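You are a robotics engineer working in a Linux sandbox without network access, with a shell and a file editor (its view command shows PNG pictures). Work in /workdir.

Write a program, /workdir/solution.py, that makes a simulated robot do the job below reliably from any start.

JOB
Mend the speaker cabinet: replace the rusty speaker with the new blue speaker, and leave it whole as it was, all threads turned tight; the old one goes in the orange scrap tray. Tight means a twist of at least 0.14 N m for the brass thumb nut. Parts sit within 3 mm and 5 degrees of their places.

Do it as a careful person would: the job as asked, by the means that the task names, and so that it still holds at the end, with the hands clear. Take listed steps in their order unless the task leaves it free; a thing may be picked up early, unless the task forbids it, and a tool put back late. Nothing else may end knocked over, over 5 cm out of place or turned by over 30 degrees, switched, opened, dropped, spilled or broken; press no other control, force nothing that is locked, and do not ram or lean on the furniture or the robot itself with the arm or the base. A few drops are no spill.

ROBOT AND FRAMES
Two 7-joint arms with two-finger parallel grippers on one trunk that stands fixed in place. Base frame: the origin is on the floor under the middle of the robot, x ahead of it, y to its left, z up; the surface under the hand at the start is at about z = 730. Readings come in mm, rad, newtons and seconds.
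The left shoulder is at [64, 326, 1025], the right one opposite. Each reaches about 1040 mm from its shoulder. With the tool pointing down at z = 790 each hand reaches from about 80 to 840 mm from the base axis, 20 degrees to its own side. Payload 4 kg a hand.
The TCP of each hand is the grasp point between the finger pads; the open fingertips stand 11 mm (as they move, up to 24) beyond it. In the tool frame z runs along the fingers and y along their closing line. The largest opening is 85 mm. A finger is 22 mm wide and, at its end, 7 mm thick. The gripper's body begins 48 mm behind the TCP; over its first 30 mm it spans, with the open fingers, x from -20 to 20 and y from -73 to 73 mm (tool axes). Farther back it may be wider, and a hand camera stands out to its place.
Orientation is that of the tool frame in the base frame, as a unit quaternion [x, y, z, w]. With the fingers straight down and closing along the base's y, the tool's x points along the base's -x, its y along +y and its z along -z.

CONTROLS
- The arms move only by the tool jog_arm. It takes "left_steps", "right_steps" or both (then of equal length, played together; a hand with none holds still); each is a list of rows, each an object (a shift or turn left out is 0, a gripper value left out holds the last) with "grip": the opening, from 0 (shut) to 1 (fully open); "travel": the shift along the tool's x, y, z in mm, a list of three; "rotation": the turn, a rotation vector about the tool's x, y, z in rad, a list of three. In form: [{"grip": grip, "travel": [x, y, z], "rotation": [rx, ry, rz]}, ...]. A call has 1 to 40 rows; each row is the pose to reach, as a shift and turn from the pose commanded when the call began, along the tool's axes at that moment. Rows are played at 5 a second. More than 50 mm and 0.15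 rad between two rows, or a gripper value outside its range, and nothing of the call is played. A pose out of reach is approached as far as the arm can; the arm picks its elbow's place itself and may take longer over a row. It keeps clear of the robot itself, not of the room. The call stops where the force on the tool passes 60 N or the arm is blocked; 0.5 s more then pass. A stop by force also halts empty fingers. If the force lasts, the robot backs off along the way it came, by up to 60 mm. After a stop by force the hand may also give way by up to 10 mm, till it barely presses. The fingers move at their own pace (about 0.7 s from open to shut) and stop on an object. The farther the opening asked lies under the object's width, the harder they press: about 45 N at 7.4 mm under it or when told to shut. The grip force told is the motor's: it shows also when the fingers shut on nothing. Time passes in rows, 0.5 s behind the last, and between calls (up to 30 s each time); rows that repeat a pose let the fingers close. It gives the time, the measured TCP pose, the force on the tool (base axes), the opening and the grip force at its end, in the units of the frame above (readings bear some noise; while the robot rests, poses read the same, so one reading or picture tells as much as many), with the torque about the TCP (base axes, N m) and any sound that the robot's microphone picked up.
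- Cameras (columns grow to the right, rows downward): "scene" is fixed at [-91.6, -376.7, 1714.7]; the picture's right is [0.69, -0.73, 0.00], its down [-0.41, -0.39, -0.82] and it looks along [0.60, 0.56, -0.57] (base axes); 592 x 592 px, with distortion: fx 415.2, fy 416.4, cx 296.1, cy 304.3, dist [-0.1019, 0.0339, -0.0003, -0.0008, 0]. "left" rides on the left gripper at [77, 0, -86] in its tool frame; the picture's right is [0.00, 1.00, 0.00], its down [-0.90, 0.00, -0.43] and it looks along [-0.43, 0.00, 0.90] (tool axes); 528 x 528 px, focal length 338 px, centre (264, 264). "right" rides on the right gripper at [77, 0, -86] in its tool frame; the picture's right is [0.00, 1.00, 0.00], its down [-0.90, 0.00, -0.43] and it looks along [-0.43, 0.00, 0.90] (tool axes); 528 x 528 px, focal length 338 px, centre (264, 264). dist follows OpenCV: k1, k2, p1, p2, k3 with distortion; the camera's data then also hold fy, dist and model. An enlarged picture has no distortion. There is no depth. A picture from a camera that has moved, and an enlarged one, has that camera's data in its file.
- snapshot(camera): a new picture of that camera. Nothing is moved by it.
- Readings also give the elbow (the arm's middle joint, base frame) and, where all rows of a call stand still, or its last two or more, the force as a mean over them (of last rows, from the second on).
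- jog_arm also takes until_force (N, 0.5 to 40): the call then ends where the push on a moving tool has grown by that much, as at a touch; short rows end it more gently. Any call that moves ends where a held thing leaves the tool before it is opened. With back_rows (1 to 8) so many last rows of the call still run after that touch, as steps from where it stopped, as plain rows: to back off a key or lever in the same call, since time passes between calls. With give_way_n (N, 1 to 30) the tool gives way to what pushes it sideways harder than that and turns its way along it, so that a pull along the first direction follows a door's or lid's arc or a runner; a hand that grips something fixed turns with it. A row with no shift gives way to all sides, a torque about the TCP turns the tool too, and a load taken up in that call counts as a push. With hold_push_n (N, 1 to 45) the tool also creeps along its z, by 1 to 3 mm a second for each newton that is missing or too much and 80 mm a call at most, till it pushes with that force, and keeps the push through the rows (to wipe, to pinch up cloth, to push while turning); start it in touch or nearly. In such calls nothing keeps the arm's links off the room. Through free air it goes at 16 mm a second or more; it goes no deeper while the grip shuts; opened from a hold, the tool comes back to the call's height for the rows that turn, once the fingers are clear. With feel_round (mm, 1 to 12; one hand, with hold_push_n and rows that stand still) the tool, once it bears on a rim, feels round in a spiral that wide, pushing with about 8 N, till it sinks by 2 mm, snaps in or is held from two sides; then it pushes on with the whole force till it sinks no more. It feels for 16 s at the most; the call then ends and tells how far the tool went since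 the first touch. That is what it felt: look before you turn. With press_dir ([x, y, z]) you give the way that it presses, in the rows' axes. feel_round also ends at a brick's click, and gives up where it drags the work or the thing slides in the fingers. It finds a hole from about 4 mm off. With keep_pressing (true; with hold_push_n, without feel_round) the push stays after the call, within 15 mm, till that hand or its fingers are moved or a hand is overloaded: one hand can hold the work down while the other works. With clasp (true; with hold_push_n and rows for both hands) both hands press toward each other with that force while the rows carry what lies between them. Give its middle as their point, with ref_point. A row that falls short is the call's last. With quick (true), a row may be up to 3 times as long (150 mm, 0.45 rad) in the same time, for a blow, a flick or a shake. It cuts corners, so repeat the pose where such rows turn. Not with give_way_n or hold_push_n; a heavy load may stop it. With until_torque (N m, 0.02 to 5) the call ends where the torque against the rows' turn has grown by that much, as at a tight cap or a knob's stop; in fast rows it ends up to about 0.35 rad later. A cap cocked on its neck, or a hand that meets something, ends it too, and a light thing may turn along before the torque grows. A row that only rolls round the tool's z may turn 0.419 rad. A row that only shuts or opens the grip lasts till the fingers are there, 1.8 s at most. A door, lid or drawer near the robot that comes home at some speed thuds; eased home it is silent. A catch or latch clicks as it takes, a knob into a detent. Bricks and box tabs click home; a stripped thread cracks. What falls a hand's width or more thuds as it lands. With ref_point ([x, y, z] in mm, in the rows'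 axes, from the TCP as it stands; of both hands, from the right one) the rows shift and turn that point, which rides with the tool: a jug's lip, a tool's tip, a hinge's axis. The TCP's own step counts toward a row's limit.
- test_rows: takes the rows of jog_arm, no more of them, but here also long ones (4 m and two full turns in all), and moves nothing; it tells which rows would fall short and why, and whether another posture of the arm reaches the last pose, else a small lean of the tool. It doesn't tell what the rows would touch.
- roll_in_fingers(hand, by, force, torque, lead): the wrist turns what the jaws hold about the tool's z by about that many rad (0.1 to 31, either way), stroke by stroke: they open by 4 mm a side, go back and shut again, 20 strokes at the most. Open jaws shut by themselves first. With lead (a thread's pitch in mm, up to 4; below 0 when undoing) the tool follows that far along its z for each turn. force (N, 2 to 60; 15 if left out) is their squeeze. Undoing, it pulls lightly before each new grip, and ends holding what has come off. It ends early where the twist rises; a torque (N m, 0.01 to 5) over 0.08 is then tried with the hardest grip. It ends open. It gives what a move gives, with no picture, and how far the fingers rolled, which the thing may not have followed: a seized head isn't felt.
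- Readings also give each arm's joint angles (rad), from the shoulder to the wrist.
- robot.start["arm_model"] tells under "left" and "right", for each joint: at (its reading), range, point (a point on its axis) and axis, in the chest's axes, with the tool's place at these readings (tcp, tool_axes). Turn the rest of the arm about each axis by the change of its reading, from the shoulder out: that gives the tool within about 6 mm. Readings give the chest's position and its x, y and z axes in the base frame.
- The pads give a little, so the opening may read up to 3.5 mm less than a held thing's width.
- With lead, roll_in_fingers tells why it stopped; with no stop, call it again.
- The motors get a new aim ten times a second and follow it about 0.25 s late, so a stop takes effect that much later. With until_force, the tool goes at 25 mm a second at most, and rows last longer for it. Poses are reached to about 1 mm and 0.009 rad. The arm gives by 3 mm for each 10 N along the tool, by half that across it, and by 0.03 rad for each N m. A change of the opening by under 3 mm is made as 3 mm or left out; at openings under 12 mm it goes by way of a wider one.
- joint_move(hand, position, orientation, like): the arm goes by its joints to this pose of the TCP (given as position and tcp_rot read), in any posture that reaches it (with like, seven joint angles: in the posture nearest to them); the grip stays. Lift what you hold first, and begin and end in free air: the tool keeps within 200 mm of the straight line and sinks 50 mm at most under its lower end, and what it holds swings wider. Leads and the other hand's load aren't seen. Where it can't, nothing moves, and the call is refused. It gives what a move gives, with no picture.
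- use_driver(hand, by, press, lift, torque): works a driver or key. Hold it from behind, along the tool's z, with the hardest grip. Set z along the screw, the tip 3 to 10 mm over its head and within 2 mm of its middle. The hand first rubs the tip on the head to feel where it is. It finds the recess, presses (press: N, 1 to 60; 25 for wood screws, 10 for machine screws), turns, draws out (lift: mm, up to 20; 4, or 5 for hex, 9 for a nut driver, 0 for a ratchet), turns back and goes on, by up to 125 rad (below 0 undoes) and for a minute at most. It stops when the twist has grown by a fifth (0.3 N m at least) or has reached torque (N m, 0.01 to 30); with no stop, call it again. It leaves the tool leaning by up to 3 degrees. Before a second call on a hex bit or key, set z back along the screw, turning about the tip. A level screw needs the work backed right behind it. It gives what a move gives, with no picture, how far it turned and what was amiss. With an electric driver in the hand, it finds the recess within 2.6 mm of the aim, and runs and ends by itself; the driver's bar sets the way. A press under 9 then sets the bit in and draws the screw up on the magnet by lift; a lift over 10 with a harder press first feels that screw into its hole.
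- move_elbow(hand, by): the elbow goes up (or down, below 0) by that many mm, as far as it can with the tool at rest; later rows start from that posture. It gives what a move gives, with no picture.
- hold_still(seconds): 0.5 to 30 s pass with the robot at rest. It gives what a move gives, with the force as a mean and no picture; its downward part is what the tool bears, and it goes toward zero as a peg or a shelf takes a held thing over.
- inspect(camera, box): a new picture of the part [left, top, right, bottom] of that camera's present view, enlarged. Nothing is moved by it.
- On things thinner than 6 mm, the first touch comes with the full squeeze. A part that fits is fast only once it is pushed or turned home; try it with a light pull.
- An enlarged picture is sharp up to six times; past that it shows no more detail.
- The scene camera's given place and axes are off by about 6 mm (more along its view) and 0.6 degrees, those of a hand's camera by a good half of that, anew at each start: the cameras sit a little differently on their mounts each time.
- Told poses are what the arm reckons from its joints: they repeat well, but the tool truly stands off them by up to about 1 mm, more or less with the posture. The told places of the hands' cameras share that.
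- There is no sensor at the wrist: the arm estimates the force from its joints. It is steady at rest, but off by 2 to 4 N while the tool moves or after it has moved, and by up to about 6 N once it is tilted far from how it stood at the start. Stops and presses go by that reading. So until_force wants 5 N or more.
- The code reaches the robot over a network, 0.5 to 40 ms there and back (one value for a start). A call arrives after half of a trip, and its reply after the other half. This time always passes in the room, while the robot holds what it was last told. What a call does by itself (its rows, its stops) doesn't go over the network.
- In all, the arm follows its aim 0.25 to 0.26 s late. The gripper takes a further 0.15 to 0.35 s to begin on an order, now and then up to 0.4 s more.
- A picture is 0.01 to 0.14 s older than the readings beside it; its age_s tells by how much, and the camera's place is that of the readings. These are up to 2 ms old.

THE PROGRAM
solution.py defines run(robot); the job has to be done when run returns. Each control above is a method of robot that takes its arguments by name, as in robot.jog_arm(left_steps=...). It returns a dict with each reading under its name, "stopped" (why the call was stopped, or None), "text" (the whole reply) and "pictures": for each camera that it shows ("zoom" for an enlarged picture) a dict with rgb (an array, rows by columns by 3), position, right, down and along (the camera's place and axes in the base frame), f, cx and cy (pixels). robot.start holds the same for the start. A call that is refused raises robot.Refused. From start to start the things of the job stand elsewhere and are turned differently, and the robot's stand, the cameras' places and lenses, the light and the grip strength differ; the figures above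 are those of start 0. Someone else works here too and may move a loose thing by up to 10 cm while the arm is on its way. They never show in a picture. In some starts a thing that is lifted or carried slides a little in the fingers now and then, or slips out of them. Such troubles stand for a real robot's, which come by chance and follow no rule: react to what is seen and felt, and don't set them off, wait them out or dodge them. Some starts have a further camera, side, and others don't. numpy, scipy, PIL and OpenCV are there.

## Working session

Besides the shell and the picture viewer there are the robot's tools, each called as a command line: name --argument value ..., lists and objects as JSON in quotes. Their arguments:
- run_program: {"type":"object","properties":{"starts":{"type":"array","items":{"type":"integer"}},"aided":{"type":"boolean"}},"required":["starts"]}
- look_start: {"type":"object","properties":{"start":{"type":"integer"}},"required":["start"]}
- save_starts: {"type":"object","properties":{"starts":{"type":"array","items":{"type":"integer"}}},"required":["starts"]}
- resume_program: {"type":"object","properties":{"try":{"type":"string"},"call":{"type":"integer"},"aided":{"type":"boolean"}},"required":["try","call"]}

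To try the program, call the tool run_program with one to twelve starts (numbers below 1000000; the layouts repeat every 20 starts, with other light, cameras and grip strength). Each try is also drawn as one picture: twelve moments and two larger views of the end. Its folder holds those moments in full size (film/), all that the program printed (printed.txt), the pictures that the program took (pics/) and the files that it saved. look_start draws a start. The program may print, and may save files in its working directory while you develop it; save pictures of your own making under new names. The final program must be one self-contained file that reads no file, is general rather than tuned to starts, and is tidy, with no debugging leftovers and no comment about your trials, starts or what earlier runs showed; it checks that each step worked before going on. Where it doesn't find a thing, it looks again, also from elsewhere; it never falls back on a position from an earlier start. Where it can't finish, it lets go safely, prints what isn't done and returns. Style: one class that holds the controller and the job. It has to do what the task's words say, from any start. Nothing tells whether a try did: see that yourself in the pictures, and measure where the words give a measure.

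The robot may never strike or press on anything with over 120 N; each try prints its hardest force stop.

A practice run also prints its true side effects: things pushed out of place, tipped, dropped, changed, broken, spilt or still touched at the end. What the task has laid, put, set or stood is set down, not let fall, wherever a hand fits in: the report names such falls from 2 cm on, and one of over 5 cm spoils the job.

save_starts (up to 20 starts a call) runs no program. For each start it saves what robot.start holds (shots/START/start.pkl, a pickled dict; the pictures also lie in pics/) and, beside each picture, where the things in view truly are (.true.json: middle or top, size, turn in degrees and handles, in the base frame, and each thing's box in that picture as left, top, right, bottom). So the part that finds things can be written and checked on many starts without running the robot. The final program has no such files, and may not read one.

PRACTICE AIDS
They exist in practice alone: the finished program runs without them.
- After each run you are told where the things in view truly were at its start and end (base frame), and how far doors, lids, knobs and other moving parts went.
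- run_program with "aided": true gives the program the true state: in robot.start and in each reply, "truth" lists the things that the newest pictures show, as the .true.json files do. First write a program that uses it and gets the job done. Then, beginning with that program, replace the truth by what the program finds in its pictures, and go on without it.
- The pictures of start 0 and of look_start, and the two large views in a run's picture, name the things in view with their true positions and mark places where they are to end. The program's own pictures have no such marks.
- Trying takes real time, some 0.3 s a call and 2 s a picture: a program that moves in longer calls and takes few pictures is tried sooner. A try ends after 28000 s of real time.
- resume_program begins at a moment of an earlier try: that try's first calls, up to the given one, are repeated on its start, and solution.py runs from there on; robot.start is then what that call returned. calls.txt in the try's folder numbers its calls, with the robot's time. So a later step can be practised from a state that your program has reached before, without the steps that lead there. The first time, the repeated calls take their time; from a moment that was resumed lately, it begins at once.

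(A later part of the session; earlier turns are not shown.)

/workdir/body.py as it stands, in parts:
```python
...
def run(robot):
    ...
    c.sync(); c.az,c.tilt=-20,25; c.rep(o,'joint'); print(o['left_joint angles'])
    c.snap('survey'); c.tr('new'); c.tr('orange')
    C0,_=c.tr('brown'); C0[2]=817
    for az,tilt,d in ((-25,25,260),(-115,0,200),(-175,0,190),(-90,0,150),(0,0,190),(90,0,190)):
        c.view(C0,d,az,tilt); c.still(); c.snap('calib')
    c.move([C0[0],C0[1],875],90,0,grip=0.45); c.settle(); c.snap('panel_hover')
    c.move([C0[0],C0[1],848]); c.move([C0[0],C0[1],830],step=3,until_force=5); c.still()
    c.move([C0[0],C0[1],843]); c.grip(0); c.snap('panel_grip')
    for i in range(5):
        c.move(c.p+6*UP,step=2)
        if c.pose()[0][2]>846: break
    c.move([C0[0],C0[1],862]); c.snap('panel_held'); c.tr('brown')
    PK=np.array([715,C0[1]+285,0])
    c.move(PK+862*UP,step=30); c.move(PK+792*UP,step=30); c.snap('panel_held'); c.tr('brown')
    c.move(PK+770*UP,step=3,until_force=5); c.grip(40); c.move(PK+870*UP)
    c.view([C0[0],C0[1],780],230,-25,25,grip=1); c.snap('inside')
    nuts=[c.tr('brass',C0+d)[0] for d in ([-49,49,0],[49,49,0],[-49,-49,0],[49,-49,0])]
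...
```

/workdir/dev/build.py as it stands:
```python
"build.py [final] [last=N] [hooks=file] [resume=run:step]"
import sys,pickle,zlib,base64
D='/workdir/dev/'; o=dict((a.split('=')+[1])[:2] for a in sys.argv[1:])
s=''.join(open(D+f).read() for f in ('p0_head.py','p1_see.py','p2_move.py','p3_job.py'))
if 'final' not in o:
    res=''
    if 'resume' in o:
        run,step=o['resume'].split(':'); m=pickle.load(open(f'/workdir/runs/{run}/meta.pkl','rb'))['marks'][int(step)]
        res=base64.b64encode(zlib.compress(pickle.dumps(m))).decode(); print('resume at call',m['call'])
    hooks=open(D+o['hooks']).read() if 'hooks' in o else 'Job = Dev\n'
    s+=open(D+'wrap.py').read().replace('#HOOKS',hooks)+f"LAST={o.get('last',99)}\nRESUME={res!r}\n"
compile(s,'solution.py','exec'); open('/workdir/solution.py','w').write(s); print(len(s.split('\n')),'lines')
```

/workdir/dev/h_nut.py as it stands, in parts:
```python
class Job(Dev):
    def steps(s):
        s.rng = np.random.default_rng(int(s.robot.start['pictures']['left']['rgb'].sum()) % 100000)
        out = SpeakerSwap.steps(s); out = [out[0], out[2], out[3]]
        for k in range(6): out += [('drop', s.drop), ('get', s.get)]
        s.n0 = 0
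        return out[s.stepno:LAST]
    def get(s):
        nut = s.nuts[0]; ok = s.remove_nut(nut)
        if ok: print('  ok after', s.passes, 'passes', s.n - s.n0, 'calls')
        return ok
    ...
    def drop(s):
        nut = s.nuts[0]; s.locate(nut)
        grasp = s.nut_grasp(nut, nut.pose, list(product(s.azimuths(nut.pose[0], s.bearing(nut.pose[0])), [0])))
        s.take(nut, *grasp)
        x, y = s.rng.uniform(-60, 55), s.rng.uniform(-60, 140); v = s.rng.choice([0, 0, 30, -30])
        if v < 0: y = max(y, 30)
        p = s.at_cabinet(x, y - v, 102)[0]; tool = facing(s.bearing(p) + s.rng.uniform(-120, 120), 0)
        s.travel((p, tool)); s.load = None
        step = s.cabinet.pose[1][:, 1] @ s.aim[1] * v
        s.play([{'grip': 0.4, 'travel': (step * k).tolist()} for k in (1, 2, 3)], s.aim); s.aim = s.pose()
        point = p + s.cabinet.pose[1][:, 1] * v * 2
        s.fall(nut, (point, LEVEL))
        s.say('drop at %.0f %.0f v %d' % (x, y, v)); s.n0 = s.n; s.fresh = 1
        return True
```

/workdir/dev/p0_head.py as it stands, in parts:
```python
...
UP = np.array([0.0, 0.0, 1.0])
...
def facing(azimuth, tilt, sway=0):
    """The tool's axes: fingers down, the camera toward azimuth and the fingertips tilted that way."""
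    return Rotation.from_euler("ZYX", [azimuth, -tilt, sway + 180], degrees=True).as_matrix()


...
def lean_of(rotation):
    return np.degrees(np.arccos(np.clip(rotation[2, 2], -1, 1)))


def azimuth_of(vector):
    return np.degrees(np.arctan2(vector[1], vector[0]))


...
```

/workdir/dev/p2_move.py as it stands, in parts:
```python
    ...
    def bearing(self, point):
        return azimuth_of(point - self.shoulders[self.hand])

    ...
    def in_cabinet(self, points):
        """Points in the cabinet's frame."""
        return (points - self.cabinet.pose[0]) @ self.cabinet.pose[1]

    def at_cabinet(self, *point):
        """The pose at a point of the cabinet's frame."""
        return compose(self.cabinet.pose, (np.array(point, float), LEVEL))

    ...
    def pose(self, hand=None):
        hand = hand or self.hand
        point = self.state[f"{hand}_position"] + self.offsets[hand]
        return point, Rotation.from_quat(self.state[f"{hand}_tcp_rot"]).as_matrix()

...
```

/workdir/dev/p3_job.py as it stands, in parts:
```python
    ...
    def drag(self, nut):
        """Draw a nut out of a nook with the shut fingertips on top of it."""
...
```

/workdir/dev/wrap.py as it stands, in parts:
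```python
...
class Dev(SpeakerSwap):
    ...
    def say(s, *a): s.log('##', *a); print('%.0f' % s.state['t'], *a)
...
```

resume_program --try "021_start203" --call 200

```text
start 203: the program ran to its end; ended at 491 s after 83 calls; force stops 0; side effects: none; picture: runs/022_start203/film.png
truly, at the start (base frame, mm): new blue speaker middle [744.0, -159.0, 766.0], turned 48.0 degrees; brass thumb nut middle [632.0, 189.0, 774.0], turned -90.0 degrees; brass thumb nut middle [632.0, 91.0, 774.0], turned -90.0 degrees; brown back panel middle [681.0, 140.0, 818.0], turned -90.0 degrees; rusty speaker middle [681.0, 140.0, 782.0], turned -90.0 degrees; cab scrap top [568.0, -170.0, 746.0], turned -90.0 degrees; orange scrap tray middle [568.0, -170.0, 756.0], turned -90.0 degrees; cream speaker cabinet middle [670.0, 140.0, 779.0], turned -90.0 degrees; speaker cabinet work board middle [646.0, 140.0, 744.0], turned -90.0 degrees
truly, at the end (base frame, mm): new blue speaker middle [744.0, -159.0, 766.0], turned 48.0 degrees; brass thumb nut middle [692.0, 475.0, 754.0], turned -10.0 degrees; brass thumb nut middle [730.0, 189.0, 774.0], turned -90.0 degrees; brass thumb nut middle [632.0, 91.0, 774.0], turned -90.0 degrees; brass thumb nut middle [730.0, 91.0, 774.0], turned -90.0 degrees; brown back panel middle [555.0, 430.0, 757.0], turned -90.0 degrees; rusty speaker middle [681.0, 140.0, 782.0], turned -90.0 degrees; cab scrap top [568.0, -170.0, 746.0], turned -90.0 degrees; cream speaker cabinet middle [670.0, 140.0, 779.0], turned -90.0 degrees; speaker cabinet work board middle [646.0, 140.0, 744.0], turned -90.0 degrees
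  ok after 3 passes 81 calls
The cabinet is mended.
t 491.1
```

```bash
cd /workdir/dev; python3 - <<'E'
s=open('h_nut.py').read()
s=s.replace("out = [out[0], out[2], out[3]]","out = out[:4]")
a=s.index("        x, y = s.rng.uniform(-60"); b=s.index("        p = s.at_cabinet")
s=s[:a]+'''        k = s.rng.integers(3); sx, sy = s.rng.choice([-1, 1], 2); v = 0
        x = sx * (s.rng.uniform(76, 87) if k != 0 else s.rng.uniform(0, 75)); y = sy * (s.rng.uniform(80, 101) if k != 1 else s.rng.uniform(0, 80))
'''+s[b:]
s=s.replace("at_cabinet(x, y - v, 102)[0]; tool = facing(s.bearing(p) + s.rng.uniform(-120, 120), 0)","at_cabinet(x, y - v, 98)[0]; tool = facing(s.bearing(p) + s.rng.uniform(-60, 60), s.rng.uniform(5, 25)); p = p + 16 * UP * -1 - 16.5 * tool[:, 2]")
s=s.replace("range(6)","range(5)")
s=s.replace("    def get(s):","""    def drag(s, nut):
        s.say('  drag', s.in_cabinet(nut.pose[0]).round(), 'lean %.0f head %.0f' % (lean_of(nut.pose[1]), azimuth_of(nut.pose[1][:, 2]))); super().drag(nut)
    def get(s):
        if s.passes > 8: raise Stop""")
open('h_nook.py','w').write(s)
E
python3 build.py hooks=h_nook.py
```

```text
1309 lines
```

run_program --starts '[220,221,225,227,234,236,240,254]'

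```text
start 220: the program ran to its end; ended at 938 s after 594 calls; force stops 0; side effects: none; picture: runs/023_start220/film.png
truly, at the start (base frame, mm): new blue speaker middle [736.0, -125.0, 766.0], turned -8.0 degrees; brass thumb nut middle [632.0, 239.0, 774.0], turned -90.0 degrees; brass thumb nut middle [632.0, 141.0, 774.0], turned -90.0 degrees; brown back panel middle [681.0, 190.0, 818.0], turned -90.0 degrees; rusty speaker middle [681.0, 190.0, 782.0], turned -90.0 degrees; cab scrap top [568.0, -120.0, 746.0], turned -90.0 degrees; orange scrap tray middle [568.0, -120.0, 756.0], turned -90.0 degrees; cream speaker cabinet middle [670.0, 190.0, 779.0], turned -90.0 degrees; speaker cabinet work board middle [646.0, 190.0, 744.0], turned -90.0 degrees; purple jack plug middle [840.0, 472.0, 736.0], turned -180.0 degrees
truly, at the end (base frame, mm): new blue speaker middle [736.0, -125.0, 766.0], turned -8.0 degrees; brass thumb nut middle [694.0, 525.0, 754.0], turned -60.0 degrees; brass thumb nut middle [632.0, 141.0, 774.0], turned -90.0 degrees; brass thumb nut middle [730.0, 141.0, 774.0], turned -90.0 degrees; brown back panel middle [553.0, 482.0, 757.0], turned -92.0 degrees; rusty speaker middle [681.0, 190.0, 782.0], turned -90.0 degrees; cab scrap top [568.0, -120.0, 746.0], turned -90.0 degrees; cream speaker cabinet middle [670.0, 190.0, 779.0], turned -90.0 degrees; speaker cabinet work board middle [646.0, 190.0, 744.0], turned -90.0 degrees; orange scrap tray middle [568.0, -120.0, 756.0], turned -90.0 degrees
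319 drop at 76 -87 v 0
327   found [ 64. -74.   9.] lean 88 7
Setback: nut 1 is no longer where it was.
  ok after 2 passes 51 calls
422 drop at 79 -83 v 0
429   found [ 83. -87.  11.] lean 4 7
429   drag [ 83. -87.  11.] lean 4 head 172
457   drag [ 88. -77.   9.] lean 89 head 93
484   drag [ 73. -79.   9.] lean 89 head 97
  ok after 5 passes 105 calls
604 drop at 40 92 v 0
615   found [44. 94. 12.] lean 0 9
Setback: nut 1 is no longer where it was.
  ok after 2 passes 51 calls
706 drop at -79 24 v 0
717   found [-82.  36.   9.] lean 91 9
  ok after 2 passes 57 calls
817 drop at 46 95 v 0
826   found [35. 95.  9.] lean 90 8
Setback: nut 1 is no longer where it was.
  ok after 3 passes 76 calls
The cabinet is mended.
t 938.4

start 221: the program ran to its end; ended at 941 s after 606 calls; force stops 0; side effects: none; picture: runs/023_start221/film.png
truly, at the start (base frame, mm): new blue speaker middle [813.0, -154.0, 766.0], turned -92.0 degrees; brass thumb nut middle [632.0, 189.0, 774.0], turned -90.0 degrees; brass thumb nut middle [632.0, 91.0, 774.0], turned -90.0 degrees; brown back panel middle [681.0, 140.0, 818.0], turned -90.0 degrees; rusty speaker middle [681.0, 140.0, 782.0], turned -90.0 degrees; cab scrap top [568.0, -170.0, 746.0], turned -90.0 degrees; orange scrap tray middle [568.0, -170.0, 756.0], turned -90.0 degrees; cream speaker cabinet middle [670.0, 140.0, 779.0], turned -90.0 degrees; speaker cabinet work board middle [646.0, 140.0, 744.0], turned -90.0 degrees
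truly, at the end (base frame, mm): new blue speaker middle [813.0, -154.0, 766.0], turned -92.0 degrees; brass thumb nut middle [691.0, 476.0, 754.0], turned -124.0 degrees; brass thumb nut middle [632.0, 91.0, 774.0], turned -90.0 degrees; brown back panel middle [555.0, 431.0, 757.0], turned -90.0 degrees; rusty speaker middle [681.0, 140.0, 782.0], turned -90.0 degrees; cab scrap top [568.0, -170.0, 746.0], turned -90.0 degrees; cream speaker cabinet middle [670.0, 140.0, 779.0], turned -90.0 degrees; speaker cabinet work board middle [646.0, 140.0, 744.0], turned -90.0 degrees
310 drop at 53 -99 v 0
319   found [  55. -103.   11.] lean 1 8
Setback: nut 1 sticks.
  ok after 2 passes 55 calls
423 drop at -21 91 v 0
455   found [ 9. 88.  9.] lean 90 22
Setback: nut 1 slipped out of the fingers.
  ok after 3 passes 99 calls
602 drop at 77 -23 v 0
622   found [81. -1.  8.] lean 93 18
  ok after 2 passes 64 calls
721 drop at -19 96 v 0
747   found [-7. 72.  8.] lean 91 21
Setback: nut 1 is no longer where it was.
  ok after 2 passes 63 calls
832 drop at -32 91 v 0
872   found [-11.  80.   9.] lean 90 31
  ok after 2 passes 74 calls
The cabinet is mended.
t 941.0

start 225: the program ran to its end; ended at 1181 s after 706 calls; force stops 0; side effects: none; picture: runs/023_start225/film.png
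truly, at the start (base frame, mm): new blue speaker middle [737.0, 25.0, 766.0], turned 99.0 degrees; brass thumb nut middle [632.0, 289.0, 774.0], turned -90.0 degrees; brass thumb nut middle [632.0, 191.0, 774.0], turned -90.0 degrees; brown back panel middle [681.0, 240.0, 818.0], turned -90.0 degrees; rusty speaker middle [681.0, 240.0, 782.0], turned -90.0 degrees; cab scrap top [568.0, -70.0, 746.0], turned -90.0 degrees; orange scrap tray middle [568.0, -70.0, 756.0], turned -90.0 degrees; cream speaker cabinet middle [670.0, 240.0, 779.0], turned -90.0 degrees; speaker cabinet work board middle [646.0, 240.0, 744.0], turned -90.0 degrees
truly, at the end (base frame, mm): new blue speaker middle [737.0, 25.0, 766.0], turned 99.0 degrees; brass thumb nut middle [688.0, 573.0, 754.0], turned -173.0 degrees; brass thumb nut middle [632.0, 191.0, 774.0], turned -90.0 degrees; brown back panel middle [554.0, 530.0, 757.0], turned -90.0 degrees; rusty speaker middle [681.0, 240.0, 782.0], turned -90.0 degrees; cab scrap top [568.0, -70.0, 746.0], turned -90.0 degrees; cream speaker cabinet middle [670.0, 240.0, 779.0], turned -90.0 degrees; speaker cabinet work board middle [646.0, 240.0, 744.0], turned -90.0 degrees; orange scrap tray middle [568.0, -70.0, 756.0], turned -90.0 degrees
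322 drop at -81 -22 v 0
427   found [-71. -34.  11.] lean 56 70
Setback: nut 1 is no longer where it was.
  ok after 2 passes 112 calls
520 drop at 4 -88 v 0
531   found [  6. -98.  13.] lean 44 9
  ok after 2 passes 54 calls
626 drop at -78 65 v 0
651   found [-57.  80.   9.] lean 91 18
  ok after 2 passes 61 calls
747 drop at -33 95 v 0
757   found [-27.  95.  12.] lean 0 8
  ok after 1 passes 31 calls
820 drop at -83 -99 v 0
831   found [ -82. -103.   12.] lean 6 9
831   drag [ -82. -103.   12.] lean 6 head 93
869   drag [-79. -93.   8.] lean 91 head 75
908   drag [-73. -92.   8.] lean 91 head 83
942   drag [-76. -77.  12.] lean 180 head -64
Setback: there is no room for nut 1.
Setback: there is no room for nut 1.
Setback: there is no room for nut 1.
Setback: there is no room for nut 1.
t 1180.7

start 227: the program ran to its end; ended at 883 s after 537 calls; force stops 0; side effects: none; picture: runs/023_start227/film.png
truly, at the start (base frame, mm): new blue speaker middle [760.0, -193.0, 766.0], turned 170.0 degrees; brass thumb nut middle [632.0, 139.0, 774.0], turned -90.0 degrees; brass thumb nut middle [632.0, 41.0, 774.0], turned -90.0 degrees; brown back panel middle [681.0, 90.0, 818.0], turned -90.0 degrees; rusty speaker middle [681.0, 90.0, 782.0], turned -90.0 degrees; cab scrap top [568.0, -220.0, 746.0], turned -90.0 degrees; orange scrap tray middle [568.0, -220.0, 756.0], turned -90.0 degrees; cream speaker cabinet middle [670.0, 90.0, 779.0], turned -90.0 degrees; speaker cabinet work board middle [646.0, 90.0, 744.0], turned -90.0 degrees
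truly, at the end (base frame, mm): new blue speaker middle [760.0, -193.0, 766.0], turned 170.0 degrees; brass thumb nut middle [690.0, 425.0, 754.0], turned -174.0 degrees; brass thumb nut middle [632.0, 41.0, 774.0], turned -90.0 degrees; brown back panel middle [591.0, 397.0, 757.0], turned -90.0 degrees; rusty speaker middle [681.0, 90.0, 782.0], turned -90.0 degrees; cab scrap top [568.0, -220.0, 746.0], turned -90.0 degrees; cream speaker cabinet middle [670.0, 90.0, 779.0], turned -90.0 degrees; speaker cabinet work board middle [646.0, 90.0, 744.0], turned -90.0 degrees; purple jack plug middle [840.0, 372.0, 736.0], turned -180.0 degrees
338 drop at 45 95 v 0
348   found [51. 92. 12.] lean 0 8
  ok after 1 passes 32 calls
414 drop at 55 91 v 0
441   found [66. 73.  9.] lean 91 20
  ok after 2 passes 64 calls
539 drop at 85 26 v 0
548   found [73. 28.  9.] lean 76 9
  ok after 2 passes 54 calls
643 drop at -83 44 v 0
667   found [-78.  24.   9.] lean 90 18
  ok after 2 passes 61 calls
762 drop at -32 -90 v 0
788   found [ 11. -94.  12.] lean 179 20
  ok after 2 passes 73 calls
The cabinet is mended.
t 883.4

start 234: the program ran to its end; ended at 862 s after 541 calls; force stops 0; side effects: none; picture: runs/023_start234/film.png
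truly, at the start (base frame, mm): new blue speaker middle [736.0, -200.0, 766.0], turned -90.0 degrees; brass thumb nut middle [632.0, 89.0, 774.0], turned -90.0 degrees; brass thumb nut middle [632.0, -9.0, 774.0], turned -90.0 degrees; brown back panel middle [681.0, 40.0, 818.0], turned -90.0 degrees; rusty speaker middle [681.0, 40.0, 782.0], turned -90.0 degrees; cab scrap top [568.0, -270.0, 746.0], turned -90.0 degrees; orange scrap tray middle [568.0, -270.0, 756.0], turned -90.0 degrees; cream speaker cabinet middle [670.0, 40.0, 779.0], turned -90.0 degrees; speaker cabinet work board middle [646.0, 40.0, 744.0], turned -90.0 degrees
truly, at the end (base frame, mm): new blue speaker middle [736.0, -200.0, 766.0], turned -90.0 degrees; brass thumb nut middle [690.0, 375.0, 754.0], turned -164.0 degrees; brass thumb nut middle [730.0, 89.0, 774.0], turned -90.0 degrees; brass thumb nut middle [632.0, -9.0, 774.0], turned -90.0 degrees; brass thumb nut middle [730.0, -9.0, 774.0], turned -90.0 degrees; brown back panel middle [554.0, 330.0, 757.0], turned -90.0 degrees; rusty speaker middle [681.0, 40.0, 782.0], turned -90.0 degrees; cab scrap top [568.0, -270.0, 746.0], turned -90.0 degrees; cream speaker cabinet middle [670.0, 40.0, 779.0], turned -90.0 degrees; speaker cabinet work board middle [646.0, 40.0, 744.0], turned -90.0 degrees; purple jack plug middle [840.0, 322.0, 736.0], turned -180.0 degrees
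323 drop at 55 -100 v 0
344   found [ 28. -98.   9.] lean 90 17
  ok after 2 passes 66 calls
453 drop at 81 73 v 0
461   found [85. 75. 11.] lean 4 7
  ok after 1 passes 29 calls
523 drop at -76 42 v 0
534   found [-72.  43.  11.] lean 1 9
  ok after 1 passes 32 calls
596 drop at 87 -93 v 0
614   found [ 72. -62.   9.] lean 92 18
  ok after 4 passes 107 calls
773 drop at -60 -97 v 0
784   found [-46. -80.   8.] lean 90 9
  ok after 2 passes 55 calls
The cabinet is mended.
t 862.0

start 236: the program ran to its end; ended at 1083 s after 664 calls; force stops 0; side effects: none; picture: runs/023_start236/film.png
truly, at the start (base frame, mm): new blue speaker middle [749.0, -189.0, 766.0], turned 26.0 degrees; brass thumb nut middle [632.0, 139.0, 774.0], turned -90.0 degrees; brass thumb nut middle [632.0, 41.0, 774.0], turned -90.0 degrees; brown back panel middle [681.0, 90.0, 818.0], turned -90.0 degrees; rusty speaker middle [681.0, 90.0, 782.0], turned -90.0 degrees; cab scrap top [568.0, -220.0, 746.0], turned -90.0 degrees; orange scrap tray middle [568.0, -220.0, 756.0], turned -90.0 degrees; cream speaker cabinet middle [670.0, 90.0, 779.0], turned -90.0 degrees; speaker cabinet work board middle [646.0, 90.0, 744.0], turned -90.0 degrees
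truly, at the end (base frame, mm): new blue speaker middle [749.0, -189.0, 766.0], turned 26.0 degrees; brass thumb nut middle [690.0, 425.0, 754.0], turned -124.0 degrees; brass thumb nut middle [631.0, 41.0, 774.0], turned -90.0 degrees; brown back panel middle [554.0, 380.0, 757.0], turned -90.0 degrees; rusty speaker middle [681.0, 90.0, 782.0], turned -90.0 degrees; cab scrap top [568.0, -220.0, 746.0], turned -90.0 degrees; cream speaker cabinet middle [670.0, 90.0, 779.0], turned -90.0 degrees; speaker cabinet work board middle [646.0, 90.0, 744.0], turned -90.0 degrees; purple jack plug middle [840.0, 372.0, 736.0], turned -180.0 degrees
319 drop at -85 94 v 0
342   found [-63.  86.   8.] lean 90 18
342   drag [-63.  86.   8.] lean 90 head -20
  ok after 3 passes 82 calls
479 drop at -83 -88 v 0
507   found [-59. -96.   9.] lean 89 21
507   drag [-59. -96.   9.] lean 89 head -36
Setback: nut 1 lies out of the fingers' reach.
533   drag [-59. -96.   8.] lean 90 head -36
Setback: nut 1 slipped out of the fingers.
  ok after 5 passes 124 calls
708 drop at -77 45 v 0
720   found [-64.  51.   9.] lean 92 9
  ok after 2 passes 56 calls
828 drop at -26 -80 v 0
841   found [-24. -87.  11.] lean 1 8
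  ok after 1 passes 30 calls
900 drop at 81 -88 v 0
921   found [ 79. -61.   9.] lean 90 19
Setback: nut 1 slipped out of the fingers.
  ok after 4 passes 121 calls
The cabinet is mended.
t 1083.0

start 240: the program ran to its end; ended at 1179 s after 710 calls; force stops 0; side effects: none; picture: runs/023_start240/film.png
truly, at the start (base frame, mm): new blue speaker middle [736.0, -125.0, 766.0], turned -8.0 degrees; brass thumb nut middle [632.0, 239.0, 774.0], turned -90.0 degrees; brass thumb nut middle [632.0, 141.0, 774.0], turned -90.0 degrees; brown back panel middle [681.0, 190.0, 818.0], turned -90.0 degrees; rusty speaker middle [681.0, 190.0, 782.0], turned -90.0 degrees; cab scrap top [568.0, -120.0, 746.0], turned -90.0 degrees; orange scrap tray middle [568.0, -120.0, 756.0], turned -90.0 degrees; cream speaker cabinet middle [670.0, 190.0, 779.0], turned -90.0 degrees; speaker cabinet work board middle [646.0, 190.0, 744.0], turned -90.0 degrees
truly, at the end (base frame, mm): new blue speaker middle [736.0, -125.0, 766.0], turned -8.0 degrees; brass thumb nut middle [691.0, 525.0, 754.0], turned 170.0 degrees; brass thumb nut middle [730.0, 239.0, 774.0], turned -90.0 degrees; brass thumb nut middle [632.0, 141.0, 774.0], turned -90.0 degrees; brass thumb nut middle [730.0, 141.0, 774.0], turned -90.0 degrees; brown back panel middle [554.0, 479.0, 757.0], turned -90.0 degrees; rusty speaker middle [681.0, 190.0, 782.0], turned -90.0 degrees; cab scrap top [568.0, -120.0, 746.0], turned -90.0 degrees; cream speaker cabinet middle [670.0, 190.0, 779.0], turned -90.0 degrees; speaker cabinet work board middle [646.0, 190.0, 744.0], turned -90.0 degrees; orange scrap tray middle [568.0, -120.0, 756.0], turned -90.0 degrees
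335 drop at 52 -84 v 0
346   found [ 34. -97.   9.] lean 91 8
  ok after 2 passes 52 calls
444 drop at 81 74 v 0
456   found [88. 70. 11.] lean 0 9
Setback: nut 1 is no longer where it was.
  ok after 2 passes 51 calls
552 drop at 77 -100 v 0
574   found [ 80. -76.   8.] lean 89 19
574   drag [ 80. -76.   8.] lean 89 head 102
600   drag [ 80. -77.   8.] lean 89 head 100
  ok after 4 passes 98 calls
727 drop at 83 7 v 0
735   found [79. -3. 14.] lean 100 8
Setback: nut 1 is no longer where it was.
  ok after 4 passes 91 calls
893 drop at 85 82 v 0
905   found [85. 79. 12.] lean 0 9
905   drag [85. 79. 12.] lean 0 head -154
936   drag [61. 96.  8.] lean 91 head 143
Setback: nut 1 slipped out of the fingers.
Setback: the hand met something on its way down.
Setback: nut 1 slipped out of the fingers.
  ok after 7 passes 164 calls
The cabinet is mended.
t 1178.6

start 254: the program ran to its end; ended at 1193 s after 724 calls; force stops 0; side effects: none; picture: runs/023_start254/film.png
truly, at the start (base frame, mm): new blue speaker middle [736.0, -200.0, 766.0], turned -90.0 degrees; brass thumb nut middle [632.0, 89.0, 774.0], turned -90.0 degrees; brass thumb nut middle [632.0, -9.0, 774.0], turned -90.0 degrees; brown back panel middle [681.0, 40.0, 818.0], turned -90.0 degrees; rusty speaker middle [681.0, 40.0, 782.0], turned -90.0 degrees; cab scrap top [568.0, -270.0, 746.0], turned -90.0 degrees; orange scrap tray middle [568.0, -270.0, 756.0], turned -90.0 degrees; cream speaker cabinet middle [670.0, 40.0, 779.0], turned -90.0 degrees; speaker cabinet work board middle [646.0, 40.0, 744.0], turned -90.0 degrees
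truly, at the end (base frame, mm): new blue speaker middle [736.0, -200.0, 766.0], turned -90.0 degrees; brass thumb nut middle [689.0, 375.0, 754.0], turned -89.0 degrees; brass thumb nut middle [729.0, 89.0, 774.0], turned -90.0 degrees; brass thumb nut middle [631.0, -9.0, 774.0], turned -90.0 degrees; brass thumb nut middle [729.0, -9.0, 774.0], turned -90.0 degrees; brown back panel middle [554.0, 329.0, 757.0], turned -89.0 degrees; rusty speaker middle [680.0, 40.0, 782.0], turned -90.0 degrees; cab scrap top [568.0, -270.0, 746.0], turned -90.0 degrees; cream speaker cabinet middle [669.0, 40.0, 779.0], turned -90.0 degrees; speaker cabinet work board middle [646.0, 40.0, 744.0], turned -90.0 degrees; purple jack plug middle [840.0, 322.0, 736.0], turned -180.0 degrees
Setback: the back panel sticks.
Setback: the back panel sticks.
Setback: the back panel sticks.
Setback: the back panel sticks.
Setback: the back panel sticks.
Setback: the back panel sticks.
Setback: the back panel sticks.
574 drop at -78 -92 v 0
586   found [-85. -95.   9.] lean 86 9
586   drag [-85. -95.   9.] lean 86 head 166
624   drag [-85. -95.   9.] lean 91 head 164
660   drag [-63. -90.   9.] lean 91 head 164
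692   drag [-73. -75.   9.] lean 89 head 164
  ok after 6 passes 133 calls
834 drop at 81 59 v 0
855   found [70. 32.  9.] lean 91 18
  ok after 2 passes 65 calls
953 drop at -16 99 v 0
962   found [-17.  99.  13.] lean 34 8
  ok after 2 passes 56 calls
1063 drop at -15 84 v 0
1074   found [-10.  84.  12.] lean 0 9
  ok after 1 passes 33 calls
1141 drop at 76 84 v 0
1149   found [80. 78. 12.] lean 1 9
  ok after 1 passes 32 calls
The cabinet is mended.
t 1193.2
```

```bash
cd /workdir/runs; awk '/==== step 2/,/==== step 3/' 023_start254/log.txt | grep -E "^ *[0-9]+ .* w (1[0-9]|2[0-9])\.|sticks\.?$|refine|heard|snap|click" | sed -E 's/ q \[[^]]*\]//' | grep -v "raise Run" | cut -c1-200 | head -70
```

```text
   > refine the back panel True [680.1  39.5 816.9] yaw 0.2 lean 0.3 head 166 [85] 0.81
  87  129.5 l jog_ 1 [680.3  39.1 842.4] [-89.7   0.2   0.3] F [0.4 0.4 0.9] T -0.06 w 18.0  
  88  131.7 l jog_ 8 [679.8  39.3 842.7] [-89.8   0.1  -0.1] F [  6.3  -3.2 -13.4] T 0.03 w 18.0  
  89  133.8 l jog_ 8 [679.8  39.3 842.7] [-89.9   0.1   0.2] F [-2.7  0.1  0.4] T 0.00 w 18.0  
RuntimeError: the back panel sticks
   > refine the back panel True [679.5  39.7 817.8] yaw 0.2 lean 0.2 head 13 [107] 0.90
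 109  169.2 l jog_ 1 [679.9  40.1 843.6] [90.2 -0.2  0.3] F [ 0.4 -0.6 -1. ] T -0.09 w 18.0  
 110  170.0 l jog_ 1 [680.   40.1 843.6] [90.2 -0.2  0.5] F [  7.6  -4.2 -15.9] T -0.06 w 18.0  
 111  172.1 l jog_ 8 [679.9  40.1 843.6] [90.2 -0.2  0.4] F [ 0.3 -0.1 -1. ] T -0.25 w 18.0  
RuntimeError: the back panel sticks
   > refine the back panel True [679.5  39.8 817.4] yaw 0.2 lean 0.1 head 35 [128] 0.80
 130  201.5 l jog_ 1 [679.7  39.7 843.6] [-89.8  -0.1  -0.2] F [ 2.3 -0.6 -0.9] T 0.16 w 18.0  
 131  202.2 l jog_ 1 [679.7  39.7 843.6] [-89.8  -0.1  -0.6] F [  9.5  -4.  -16.1] T 0.19 w 18.0  
 132  204.4 l jog_ 8 [679.7  39.7 843.6] [-89.8  -0.   -0.3] F [1.  0.2 0. ] T 0.18 w 18.0  
RuntimeError: the back panel sticks
   > refine the back panel True [679.4  39.6 816.7] yaw 0.3 lean 0.6 head 174 [149] 0.70
 151  233.5 l jog_ 1 [679.3  39.8 842.1] [-89.7   0.    1. ] F [ 1.9  0.6 -0.8] T 0.18 w 18.0  
 152  234.2 l jog_ 1 [679.3  39.8 842.4] [-89.8   0.    0.5] F [  9.3  -2.5 -15. ] T 0.01 w 18.0  
 153  236.4 l jog_ 8 [679.4  39.9 842.2] [-89.8   0.1   0.6] F [ 2.2  0.9 -0.9] T -0.03 w 18.0  
RuntimeError: the back panel sticks
   > refine the back panel True [679.6  39.4 817.3] yaw 0.2 lean 0.1 head 25 [171] 0.90
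 173  270.8 l jog_ 1 [679.8  39.3 843.4] [90.4  0.1  0.1] F [1.6 0.5 0.9] T 0.24 w 18.0  
 174  271.5 l jog_ 1 [679.8  39.3 843.5] [90.3  0.2  0.3] F [  9.8  -3.4 -14.7] T 0.11 w 18.0  
 175  273.7 l jog_ 8 [679.8  39.3 843.5] [90.2  0.1  0.2] F [1.4 1.  0.3] T 0.17 w 18.0  
RuntimeError: the back panel sticks
   > refine the back panel True [679.1  39.9 817.2] yaw 0.2 lean 0.2 head 151 [192] 0.90
 194  303.8 l jog_ 1 [679.4  40.2 843.8] [-89.8   0.    0.5] F [2.9 0.2 1.3] T -0.06 w 18.0  
 195  304.5 l jog_ 1 [679.3  40.2 844. ] [-89.8   0.    0.2] F [ 11.   -3.4 -14.9] T -0.08 w 18.0  
 196  306.7 l jog_ 8 [679.4  40.2 843.8] [-89.8   0.1   0.2] F [0.8 0.7 0.1] T -0.04 w 18.0  
RuntimeError: the back panel sticks
   > refine the back panel True [679.4  39.7 817.4] yaw 0.2 lean 0.0 head 98 [213] 0.88
 215  336.4 l jog_ 1 [679.4  39.8 844.1] [-90.   -0.    0.3] F [ 2.7 -0.1  2.2] T -0.01 w 18.0  
 216  337.2 l jog_ 1 [679.5  39.8 844.1] [-90.  -0.   0.] F [  9.8  -3.8 -13.6] T 0.03 w 18.0  
 217  339.3 l jog_ 8 [679.3  40.  845.3] [-90.   -0.1   0.1] F [0.4 0.  1.5] T 0.10 w 18.0  ['heard: pop']
RuntimeError: the back panel sticks
   > refine the back panel True [679.4  40.1 818.9] yaw 0.3 lean 0.2 head 14 [235] 0.92
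 237  374.3 l jog_ 1 [679.2  40.2 844.9] [90.2  0.   0.3] F [0.9 1.  0.4] T 0.35 w 18.0  
 238  375.2 l jog_ 1 [679.1  40.4 861.7] [90.3  0.   0.5] F [ 0.3  0.6 -2.3] T -0.07 w 18.0  
 239  376.0 l jog_ 1 [679.3  40.  867.2] [90.3  0.   0.3] F [ 0.6  1.6 -2. ] T -0.16 w 18.0  
 240  378.1 l jog_ 8 [553.6 329.5 867.5] [90.2 -0.2  0.2] F [-0.2  0.6 -0.6] T -0.01 w 18.0  
 241  381.5 l jog_ 4 [553.1 329.4 795.9] [90.3  0.2 -0.1] F [0.9 1.2 0.2] T 0.19 w 18.0 {'until_force': 15} 
 242  384.2 l jog_11 [553.5 329.3 782.7] [90.3  0.   0.2] F [1.9 0.8 1.1] T 0.21 w 18.0 {'until_force': 5} ["stopped in row 11 (left hand): the force on the tool changed by as much as was asked; the c
```

```bash
cd /workdir/runs; awk '/drag \[-76/,0' 023_start225/log.txt | grep -v search | sed -E 's/ q \[[^]]*\]//' | cut -c1-150 | grep -E "measure|refine|w 1[89]\.|w 2[0-4]\.|RuntimeError:" | head -16; echo; cat ../dev/h_pop.py
```

```text
   > measure nut 1 True [615.6 159.1 770.7] yaw -27.5 lean 179.8 head -104 [584, 588] 0.95 0.94 0.53 0.48 0.46 0.42 0.39 0.43 0.94 0.94 0.45 0.46 0.52
   > refine nut 1 True [615.7 159.2 770.7] yaw -27.6 lean 179.8 head -104 [595] 0.62
 597  999.7 l jog_ 1 [619.2 163.9 787.6] [-129.8   28.    -0.2] F [ 1.5 -0.6  1.5] T 0.08 w 18.0  
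 598 1001.8 l jog_ 8 [619.9 164.  805.9] [-129.9   28.    -0. ] F [ 0.7 -2.7 -1.8] T -0.09 w 18.0  
 599 1002.9 l jog_ 2 [619.4 164.  855.7] [-129.8   27.8   -0. ] F [ 0.2  0.  -2.7] T 0.01 w 18.0  
 600 1006.0 l jog_11 [687.2 581.  856.3] [-78.9  27.9   0.3] F [-0.3 -1.4 -1.7] T 0.07 w 18.0  
 601 1009.3 l jog_ 4 [688.3 579.7 784.5] [-78.6  28.1  -0.3] F [ 0.6  0.7 -1.5] T 0.05 w 18.0 {'until_force': 15} 
 602 1012.0 l jog_11 [688.4 580.  771.5] [-78.6  28.1  -0.3] F [ 0.4  0.2 -0.2] T 0.19 w 18.0 {'until_force': 5} ["stopped in row 11 (left hand): the 
   > measure nut 1 True [689.1 574.5 755.1] yaw 84.1 lean 179.7 head 132 [608, 612] 0.89 0.90 0.39 0.48 0.46 0.40 0.47 0.38 0.90 0.90 0.49 0.53 0.42 0
   > refine nut 1 True [688.8 574.8 755.1] yaw 84.2 lean 179.7 head 132 [616] 0.98
 618 1034.5 l jog_ 1 [688.4 575.  771.6] [131.  -28.1  -0.2] F [ 0.8 -1.2 -0.3] T 0.07 w 19.2  
 619 1036.6 l jog_ 8 [688.1 575.3 788.9] [131.1 -28.2  -0.1] F [ 0.2 -0.2 -3.2] T 0.12 w 19.2  
RuntimeError: there is no room for nut 1
 620 1038.0 l jog_ 1 [688.2 575.5 784.8] [131.1 -28.2  -0.1] F [ 2.5 -1.6 -0.8] T -0.03 w 19.2  
 621 1040.5 l jog_11 [688.6 575.4 771.8] [131.1 -28.2  -0.1] F [ 0.4 -2.5  2.7] T 0.25 w 19.2 {'until_force': 5} ["stopped in row 9 (left hand): the f
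   > measure nut 1 True [689.2 574.  754.5] yaw -66.2 lean 179.8 head -123 [633, 637] 0.83 0.81 0.42 0.37 0.44 0.37 0.34 0.29 0.82 0.81 0.43 0.41 0.49

class Job(Dev):
    def steps(s): return [('a', s.find_cabinet), ('b', s.pop)]
    def pop(s):
        hold = compose(s.panel.pose, (26 * UP, facing(90, 0)))
        s.grip(38); s.travel(raised(hold, 35)); s.descend(hold); s.call('hold_still', seconds=0.5); bare = s.burden(); s.grip(0); out = []
        for h in np.arange(1.5, 22, 1.5):
            s.move(raised(hold, h)); out.append('%.0f' % (s.burden() - bare))
            if 'pop' in s.sounds: break
        print('pull', *out, s.sounds, 'grip', s.state['left_grip_force'])
        if 'pop' not in s.sounds: s.move(hold, stride=2); s.grip(38); s.move(raised(hold, 40))
        else: s.move(hold, stride=2); s.grip(38); s.move(raised(hold, 40))
        raise Stop
```

```bash
cd /workdir/runs; grep -H "^pull" */printed.txt | cut -c1-150; echo; for d in 020* 021* 023* 015*; do awk -v d=$d '/==== step (1|2) /{f=1} f&&/heard: pop/{print d, $0; exit}' $d/log.txt | sed -E 's/ q \[[^]]*\]//' | cut -c1-140; done; grep -l "panel sticks" */printed.txt | xargs grep -c "panel sticks"
```

```text
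014_start101/printed.txt:pull 2 5 -1 pop grip 44.6
014_start102/printed.txt:pull 3 6 11 14 1 pop grip 46.2
014_start103/printed.txt:pull 2 7 9 12 12 2 pop grip 53.4
014_start104/printed.txt:pull 5 8 12 14 5 pop grip 50.3
014_start105/printed.txt:pull 3 8 3 pop grip 56.3
014_start106/printed.txt:pull 2 5 8 3 pop grip 52.3
014_start107/printed.txt:pull 3 7 2 pop grip 50.7
014_start108/printed.txt:pull 4 8 11 3 pop grip 44.8
014_start109/printed.txt:pull 0 4 6 1 pop grip 46.1
014_start110/printed.txt:pull 2 6 10 14 4 pop grip 53.4
014_start111/printed.txt:pull 2 9 2 pop grip 42.9
014_start112/printed.txt:pull 1 6 8 2 pop grip 56.9

020_start300   88  133.6 l jog_ 8 [680.9 190.3 862.9] [89.8  0.  -0.2] F [-0.5 -0.6 -0.8] T 0.04 w 18.0  ['heard: pop']
020_start301   87  133.8 l jog_ 8 [680.2 139.7 860.1] [-90.5  -0.1   0.2] F [ 0.3  0.3 -3.2] T -0.01 w 18.1  ['heard: pop']
020_start302   86  129.8 l jog_ 8 [680.1 139.7 861.2] [-90.5  -0.5  -0. ] F [-1.1 -1.4 -3.1] T -0.11 w 18.1  ['heard: pop']
020_start303   88  138.8 l jog_ 8 [681.5 139.4 860.4] [-90.2  -0.2  -0. ] F [-2.9 -2.  -2. ] T 0.00 w 18.0  ['heard: pop']
020_start304   87  135.4 l jog_ 8 [680.6 138.8 861.4] [-89.8  -0.   -0.2] F [ 0.6  0.4 -3.8] T -0.15 w 17.9  ['heard: pop']
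020_start305   86  130.5 l jog_ 8 [682.  240.5 862.1] [90.4 -0.3  0.3] F [-2.  -0.9 -0.9] T -0.30 w 18.0  ['heard: pop']
020_start306   86  126.8 l jog_ 8 [681.4 189.4 862.6] [89.5  0.3 -0.2] F [ 0.8  1.  -0.5] T -0.07 w 18.2  ['heard: pop']
020_start307   88  142.0 l jog_ 8 [681.2  89.8 861.6] [-89.7  -0.   -0.2] F [-0.9  0.4 -2.4] T -0.09 w 18.1  ['heard: pop']
020_start308   87  130.7 l jog_ 8 [680.5 139.6 862.2] [-90.1   0.2   0. ] F [ 1.   1.1 -3.4] T -0.09 w 18.1  ['heard: pop']
020_start309   87  129.9 l jog_ 8 [680.8 139.4 862.7] [-90.2  -0.1  -0.1] F [-2.3 -0.3 -2.9] T 0.05 w 18.1  ['heard: pop']
020_start310   86  128.5 l jog_ 8 [681.3 189.6 861.4] [89.6 -0.3  0.2] F [ 0.9 -1.5 -1.5] T -0.09 w 18.0  ['heard: pop']
020_start311   88  136.5 l jog_ 8 [681.4 139.7 861. ] [-90.1  -0.    0. ] F [-0.9  1.1 -2. ] T -0.14 w 18.1  ['heard: pop']
021_start200   42   72.1 l jog_ 8 [680.4 190.1 863.6] [90.5  0.3 -0.2] F [-0.9 -1.2 -2.4] T 0.16 w 18.0  ['heard: pop']
021_start201   41   65.1 l jog_ 8 [680.8 140.3 862. ] [-90.1  -0.2  -0. ] F [-0.5 -0.6 -2.3] T 0.02 w 18.1  ['heard: pop']
021_start203   41   63.6 l jog_ 8 [680.6 140.7 862.6] [-90.2   0.2  -0.3] F [ 0.3  0.4 -1.5] T -0.09 w 18.0  ['heard: pop']
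021_start205   42   68.6 l jog_ 8 [680.9 239.  862. ] [90.4 -0.5 -0.2] F [ 0.9  0.7 -2.5] T -0.02 w 17.9  ['heard: pop']
021_start207   41   64.9 l jog_ 8 [681.3  90.3 862.2] [-90.   -0.   -0.2] F [-0.4  0.9 -4.6] T -0.11 w 17.9  ['heard: pop']
021_start210   41   64.7 l jog_ 8 [681.5 188.6 862.5] [89.8 -0.1 -0.1] F [ 0.7 -1.4 -3.1] T 0.09 w 18.0  ['heard: pop']
021_start214   41   68.7 l jog_ 8 [681.   40.4 860.6] [-89.9  -0.2  -0.2] F [ 0.2  1.3 -1.8] T 0.10 w 18.1  ['heard: pop']
021_start216   41   64.0 l jog_ 8 [681.   89.7 861.6] [-89.8   0.2   0.1] F [ 1.   1.6 -2.2] T -0.02 w 17.9  ['heard: pop']
023_start220   88  134.3 l jog_ 8 [681.3 190.  860.6] [89.5  0.1 -0.2] F [ 1.5 -1.1 -2.9] T 0.08 w 18.0  ['heard: pop']
023_start221   86  126.6 l jog_ 8 [681.2 140.1 860.7] [-90.   -0.2  -0.2] F [-0.2 -0.3 -1.3] T -0.08 w 17.8  ['heard: pop']
023_start225   86  130.8 l jog_ 8 [681.1 239.2 862.4] [90.2 -0.   0. ] F [ 3.7 -1.  -4. ] T -0.04 w 18.0  ['heard: pop']
023_start227   88  140.7 l jog_ 8 [681.1  90.  862.1] [-90.2   0.2  -0.3] F [-0.8  1.  -1.3] T -0.10 w 18.0  ['heard: pop']
023_start234   88  131.4 l jog_ 8 [681.1  38.7 861.4] [-89.8   0.2   0.1] F [ 0.5 -1.7 -2.4] T -0.15 w 17.9  ['heard: pop']
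023_start236   87  132.9 l jog_ 8 [680.3  89.6 862. ] [-89.8   0.3  -0.2] F [ 0.5 -1.5 -1.6] T -0.17 w 18.0  ['heard: pop']
023_start240   88  139.5 l jog_ 8 [681.4 189.8 862. ] [90.  -0.3  0. ] F [ 0.2 -1.4 -4.4] T -0.09 w 18.1  ['heard: pop']
023_start254  217  339.3 l jog_ 8 [679.3  40.  845.3] [-90.   -0.1   0.1] F [0.4 0.  1.5] T 0.10 w 18.0  ['heard: pop']
015_start122   86  128.0 l jog_ 8 [680.6 139.  860.6] [89.4  0.2  0.1] F [-2.   1.3 -3.5] T 0.08 w 18.1  ['heard: pop']
015_start123   87  127.8 l jog_ 8 [681.4 139.1 861.1] [89.9 -0.1 -0.1] F [-0.5  0.  -1. ] T -0.06 w 18.0  ['heard: pop']
015_start124   88  136.0 l jog_ 8 [680.2 139.4 861.6] [90.8  0.1  0.2] F [-0.5 -0.8 -1.6] T -0.19 w 18.0  ['heard: pop']
015_start126   87  135.3 l jog_ 8 [682.1 189.9 862.5] [89.5  0.1 -0.1] F [ 1.7 -0.2 -2.7] T -0.30 w 17.9  ['heard: pop']
015_start127   87  130.4 l jog_ 8 [681.   90.1 861.1] [90.  -0.2 -0.2] F [ 0.2 -1.8 -2.4] T 0.02 w 17.9  ['heard: pop']
015_start128   87  137.6 l jog_ 8 [681.4 139.2 861.6] [89.9 -0.1 -0.1] F [ 0.8  1.3 -3.6] T 0.12 w 18.0  ['heard: pop']
015_start129   88  138.9 l jog_ 8 [680.7 139.4 862.9] [89.8  0.1 -0.2] F [ 0.9 -0.2 -1.3] T -0.04 w 18.1  ['heard: pop']
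015_start130   86  130.1 l jog_ 8 [681.6 190.8 860.8] [89.8  0.1 -0.1] F [ 1.1 -0.3 -0.9] T 0.14 w 18.1  ['heard: pop']
015_start131   87  130.6 l jog_ 8 [681.1 140.7 861.5] [89.6  0.3 -0.2] F [ 0.3  0.5 -1.7] T -0.19 w 17.9  ['heard: pop']
015_start132   88  142.7 l jog_ 8 [681.2 139.7 862. ] [90.2 -0.   0. ] F [-0.4  0.  -2.8] T 0.09 w 17.9  ['heard: pop']
015_start133   87  135.6 l jog_ 8 [680.2 139.4 861.4] [89.8 -0.   0.2] F [ 1.4 -0.3 -1.5] T -0.15 w 18.2  ['heard: pop']
015_start135   87  127.8 l jog_ 8 [680.9 189.8 861.9] [90.  -0.3 -0.2] F [-0.8 -0.2 -1.5] T -0.01 w 18.1  ['heard: pop']
7
```

```bash
cd /workdir/dev; cat > /workdir/solution.py <<'E'
import numpy as np
from scipy.spatial.transform import Rotation
def run(robot):
    def show(tag,o):
        print(tag,o['t'],o['left_position'],'F',o['left_ft_force'],'T',o['left_torque'],'w',o['left_grip_width'],o['stopped'],o.get('heard',''),[l for l in o['text'].split('\n') if not l.startswith(('left','right','chest','t:','stops so'))])
        return 'pop' in str(o.get('heard',''))
    show('0',robot.start); print(robot.start['left_joint angles'])
    for k in range(14):
        o=robot.jog_arm(left_steps=[{'travel':[0,0,-2.5]}]*3)
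        if show(2.5*(k+1),o): break
E
sed -n '85,89p' ../runs/023_start254/calls.txt | cut -c1-200
```

```text
85 126.2 s inspect
86 128.2 s jog_arm
87 129.5 s jog_arm
88 131.7 s jog_arm
89 133.8 s jog_arm
```

resume_program --try "023_start254" --call 87

```text
start 254: the program ran to its end; ended at 133 s after 3 calls; force stops 0; side effects: cab back is still touched; picture: runs/024_start254/film.png
truly, at the start (base frame, mm): new blue speaker middle [736.0, -200.0, 766.0], turned -90.0 degrees; brass thumb nut middle [632.0, 89.0, 774.0], turned -90.0 degrees; brass thumb nut middle [632.0, -9.0, 774.0], turned -90.0 degrees; brown back panel middle [681.0, 40.0, 818.0], turned -90.0 degrees; rusty speaker middle [681.0, 40.0, 782.0], turned -90.0 degrees; cab scrap top [568.0, -270.0, 746.0], turned -90.0 degrees; orange scrap tray middle [568.0, -270.0, 756.0], turned -90.0 degrees; cream speaker cabinet middle [670.0, 40.0, 779.0], turned -90.0 degrees; speaker cabinet work board middle [646.0, 40.0, 744.0], turned -90.0 degrees
truly, at the end (base frame, mm): new blue speaker middle [736.0, -200.0, 766.0], turned -90.0 degrees; brass thumb nut middle [632.0, 89.0, 774.0], turned -90.0 degrees; brass thumb nut middle [632.0, -9.0, 774.0], turned -90.0 degrees; brown back panel middle [681.0, 40.0, 826.0], turned -90.0 degrees; rusty speaker middle [681.0, 40.0, 782.0], turned -90.0 degrees; cab scrap top [568.0, -270.0, 746.0], turned -90.0 degrees; cream speaker cabinet middle [670.0, 40.0, 779.0], turned -90.0 degrees; speaker cabinet work board middle [646.0, 40.0, 744.0], turned -90.0 degrees; speaker cabinet leaflet middle [960.0, 33.0, 863.0], turned -90.0 degrees; black power plug middle [840.0, -230.0, 736.0], turned 0.0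 degrees; orange scrap tray middle [568.0, -270.0, 756.0], turned -90.0 degrees; purple jack plug middle [840.0, 322.0, 736.0], turned -180.0 degrees; black power plug middle [882.0, -230.0, 736.0], turned 0.0 degrees; purple jack plug middle [882.0, 322.0, 736.0], turned 180.0 degrees; black power lead middle [861.0, -342.0, 733.0]; purple patch lead middle [861.0, 430.0, 733.0]
0 129.5 [680.3, 39.1, 842.5] F [0.4, 0.4, 0.9] T [0.05, -0.25, -0.06] w 18.0 None  []
[0.389, 1.11, -0.166, 0.665, 0.15, 1.368, 1.073]
2.5 130.7 [680.4, 39.1, 842.5] F [1.9, -0.4, -4.0] T [0.22, 0.11, 0.01] w 18.0 None  []
5.0 131.8 [680.3, 39.1, 842.6] F [1.4, -0.2, -8.9] T [0.12, -0.06, 0.07] w 18.0 None  []
7.5 132.9 [680.2, 39.2, 850.9] F [-0.4, 1.0, -2.2] T [0.13, -0.09, 0.0] w 18.0 None pop ['heard: pop']
```

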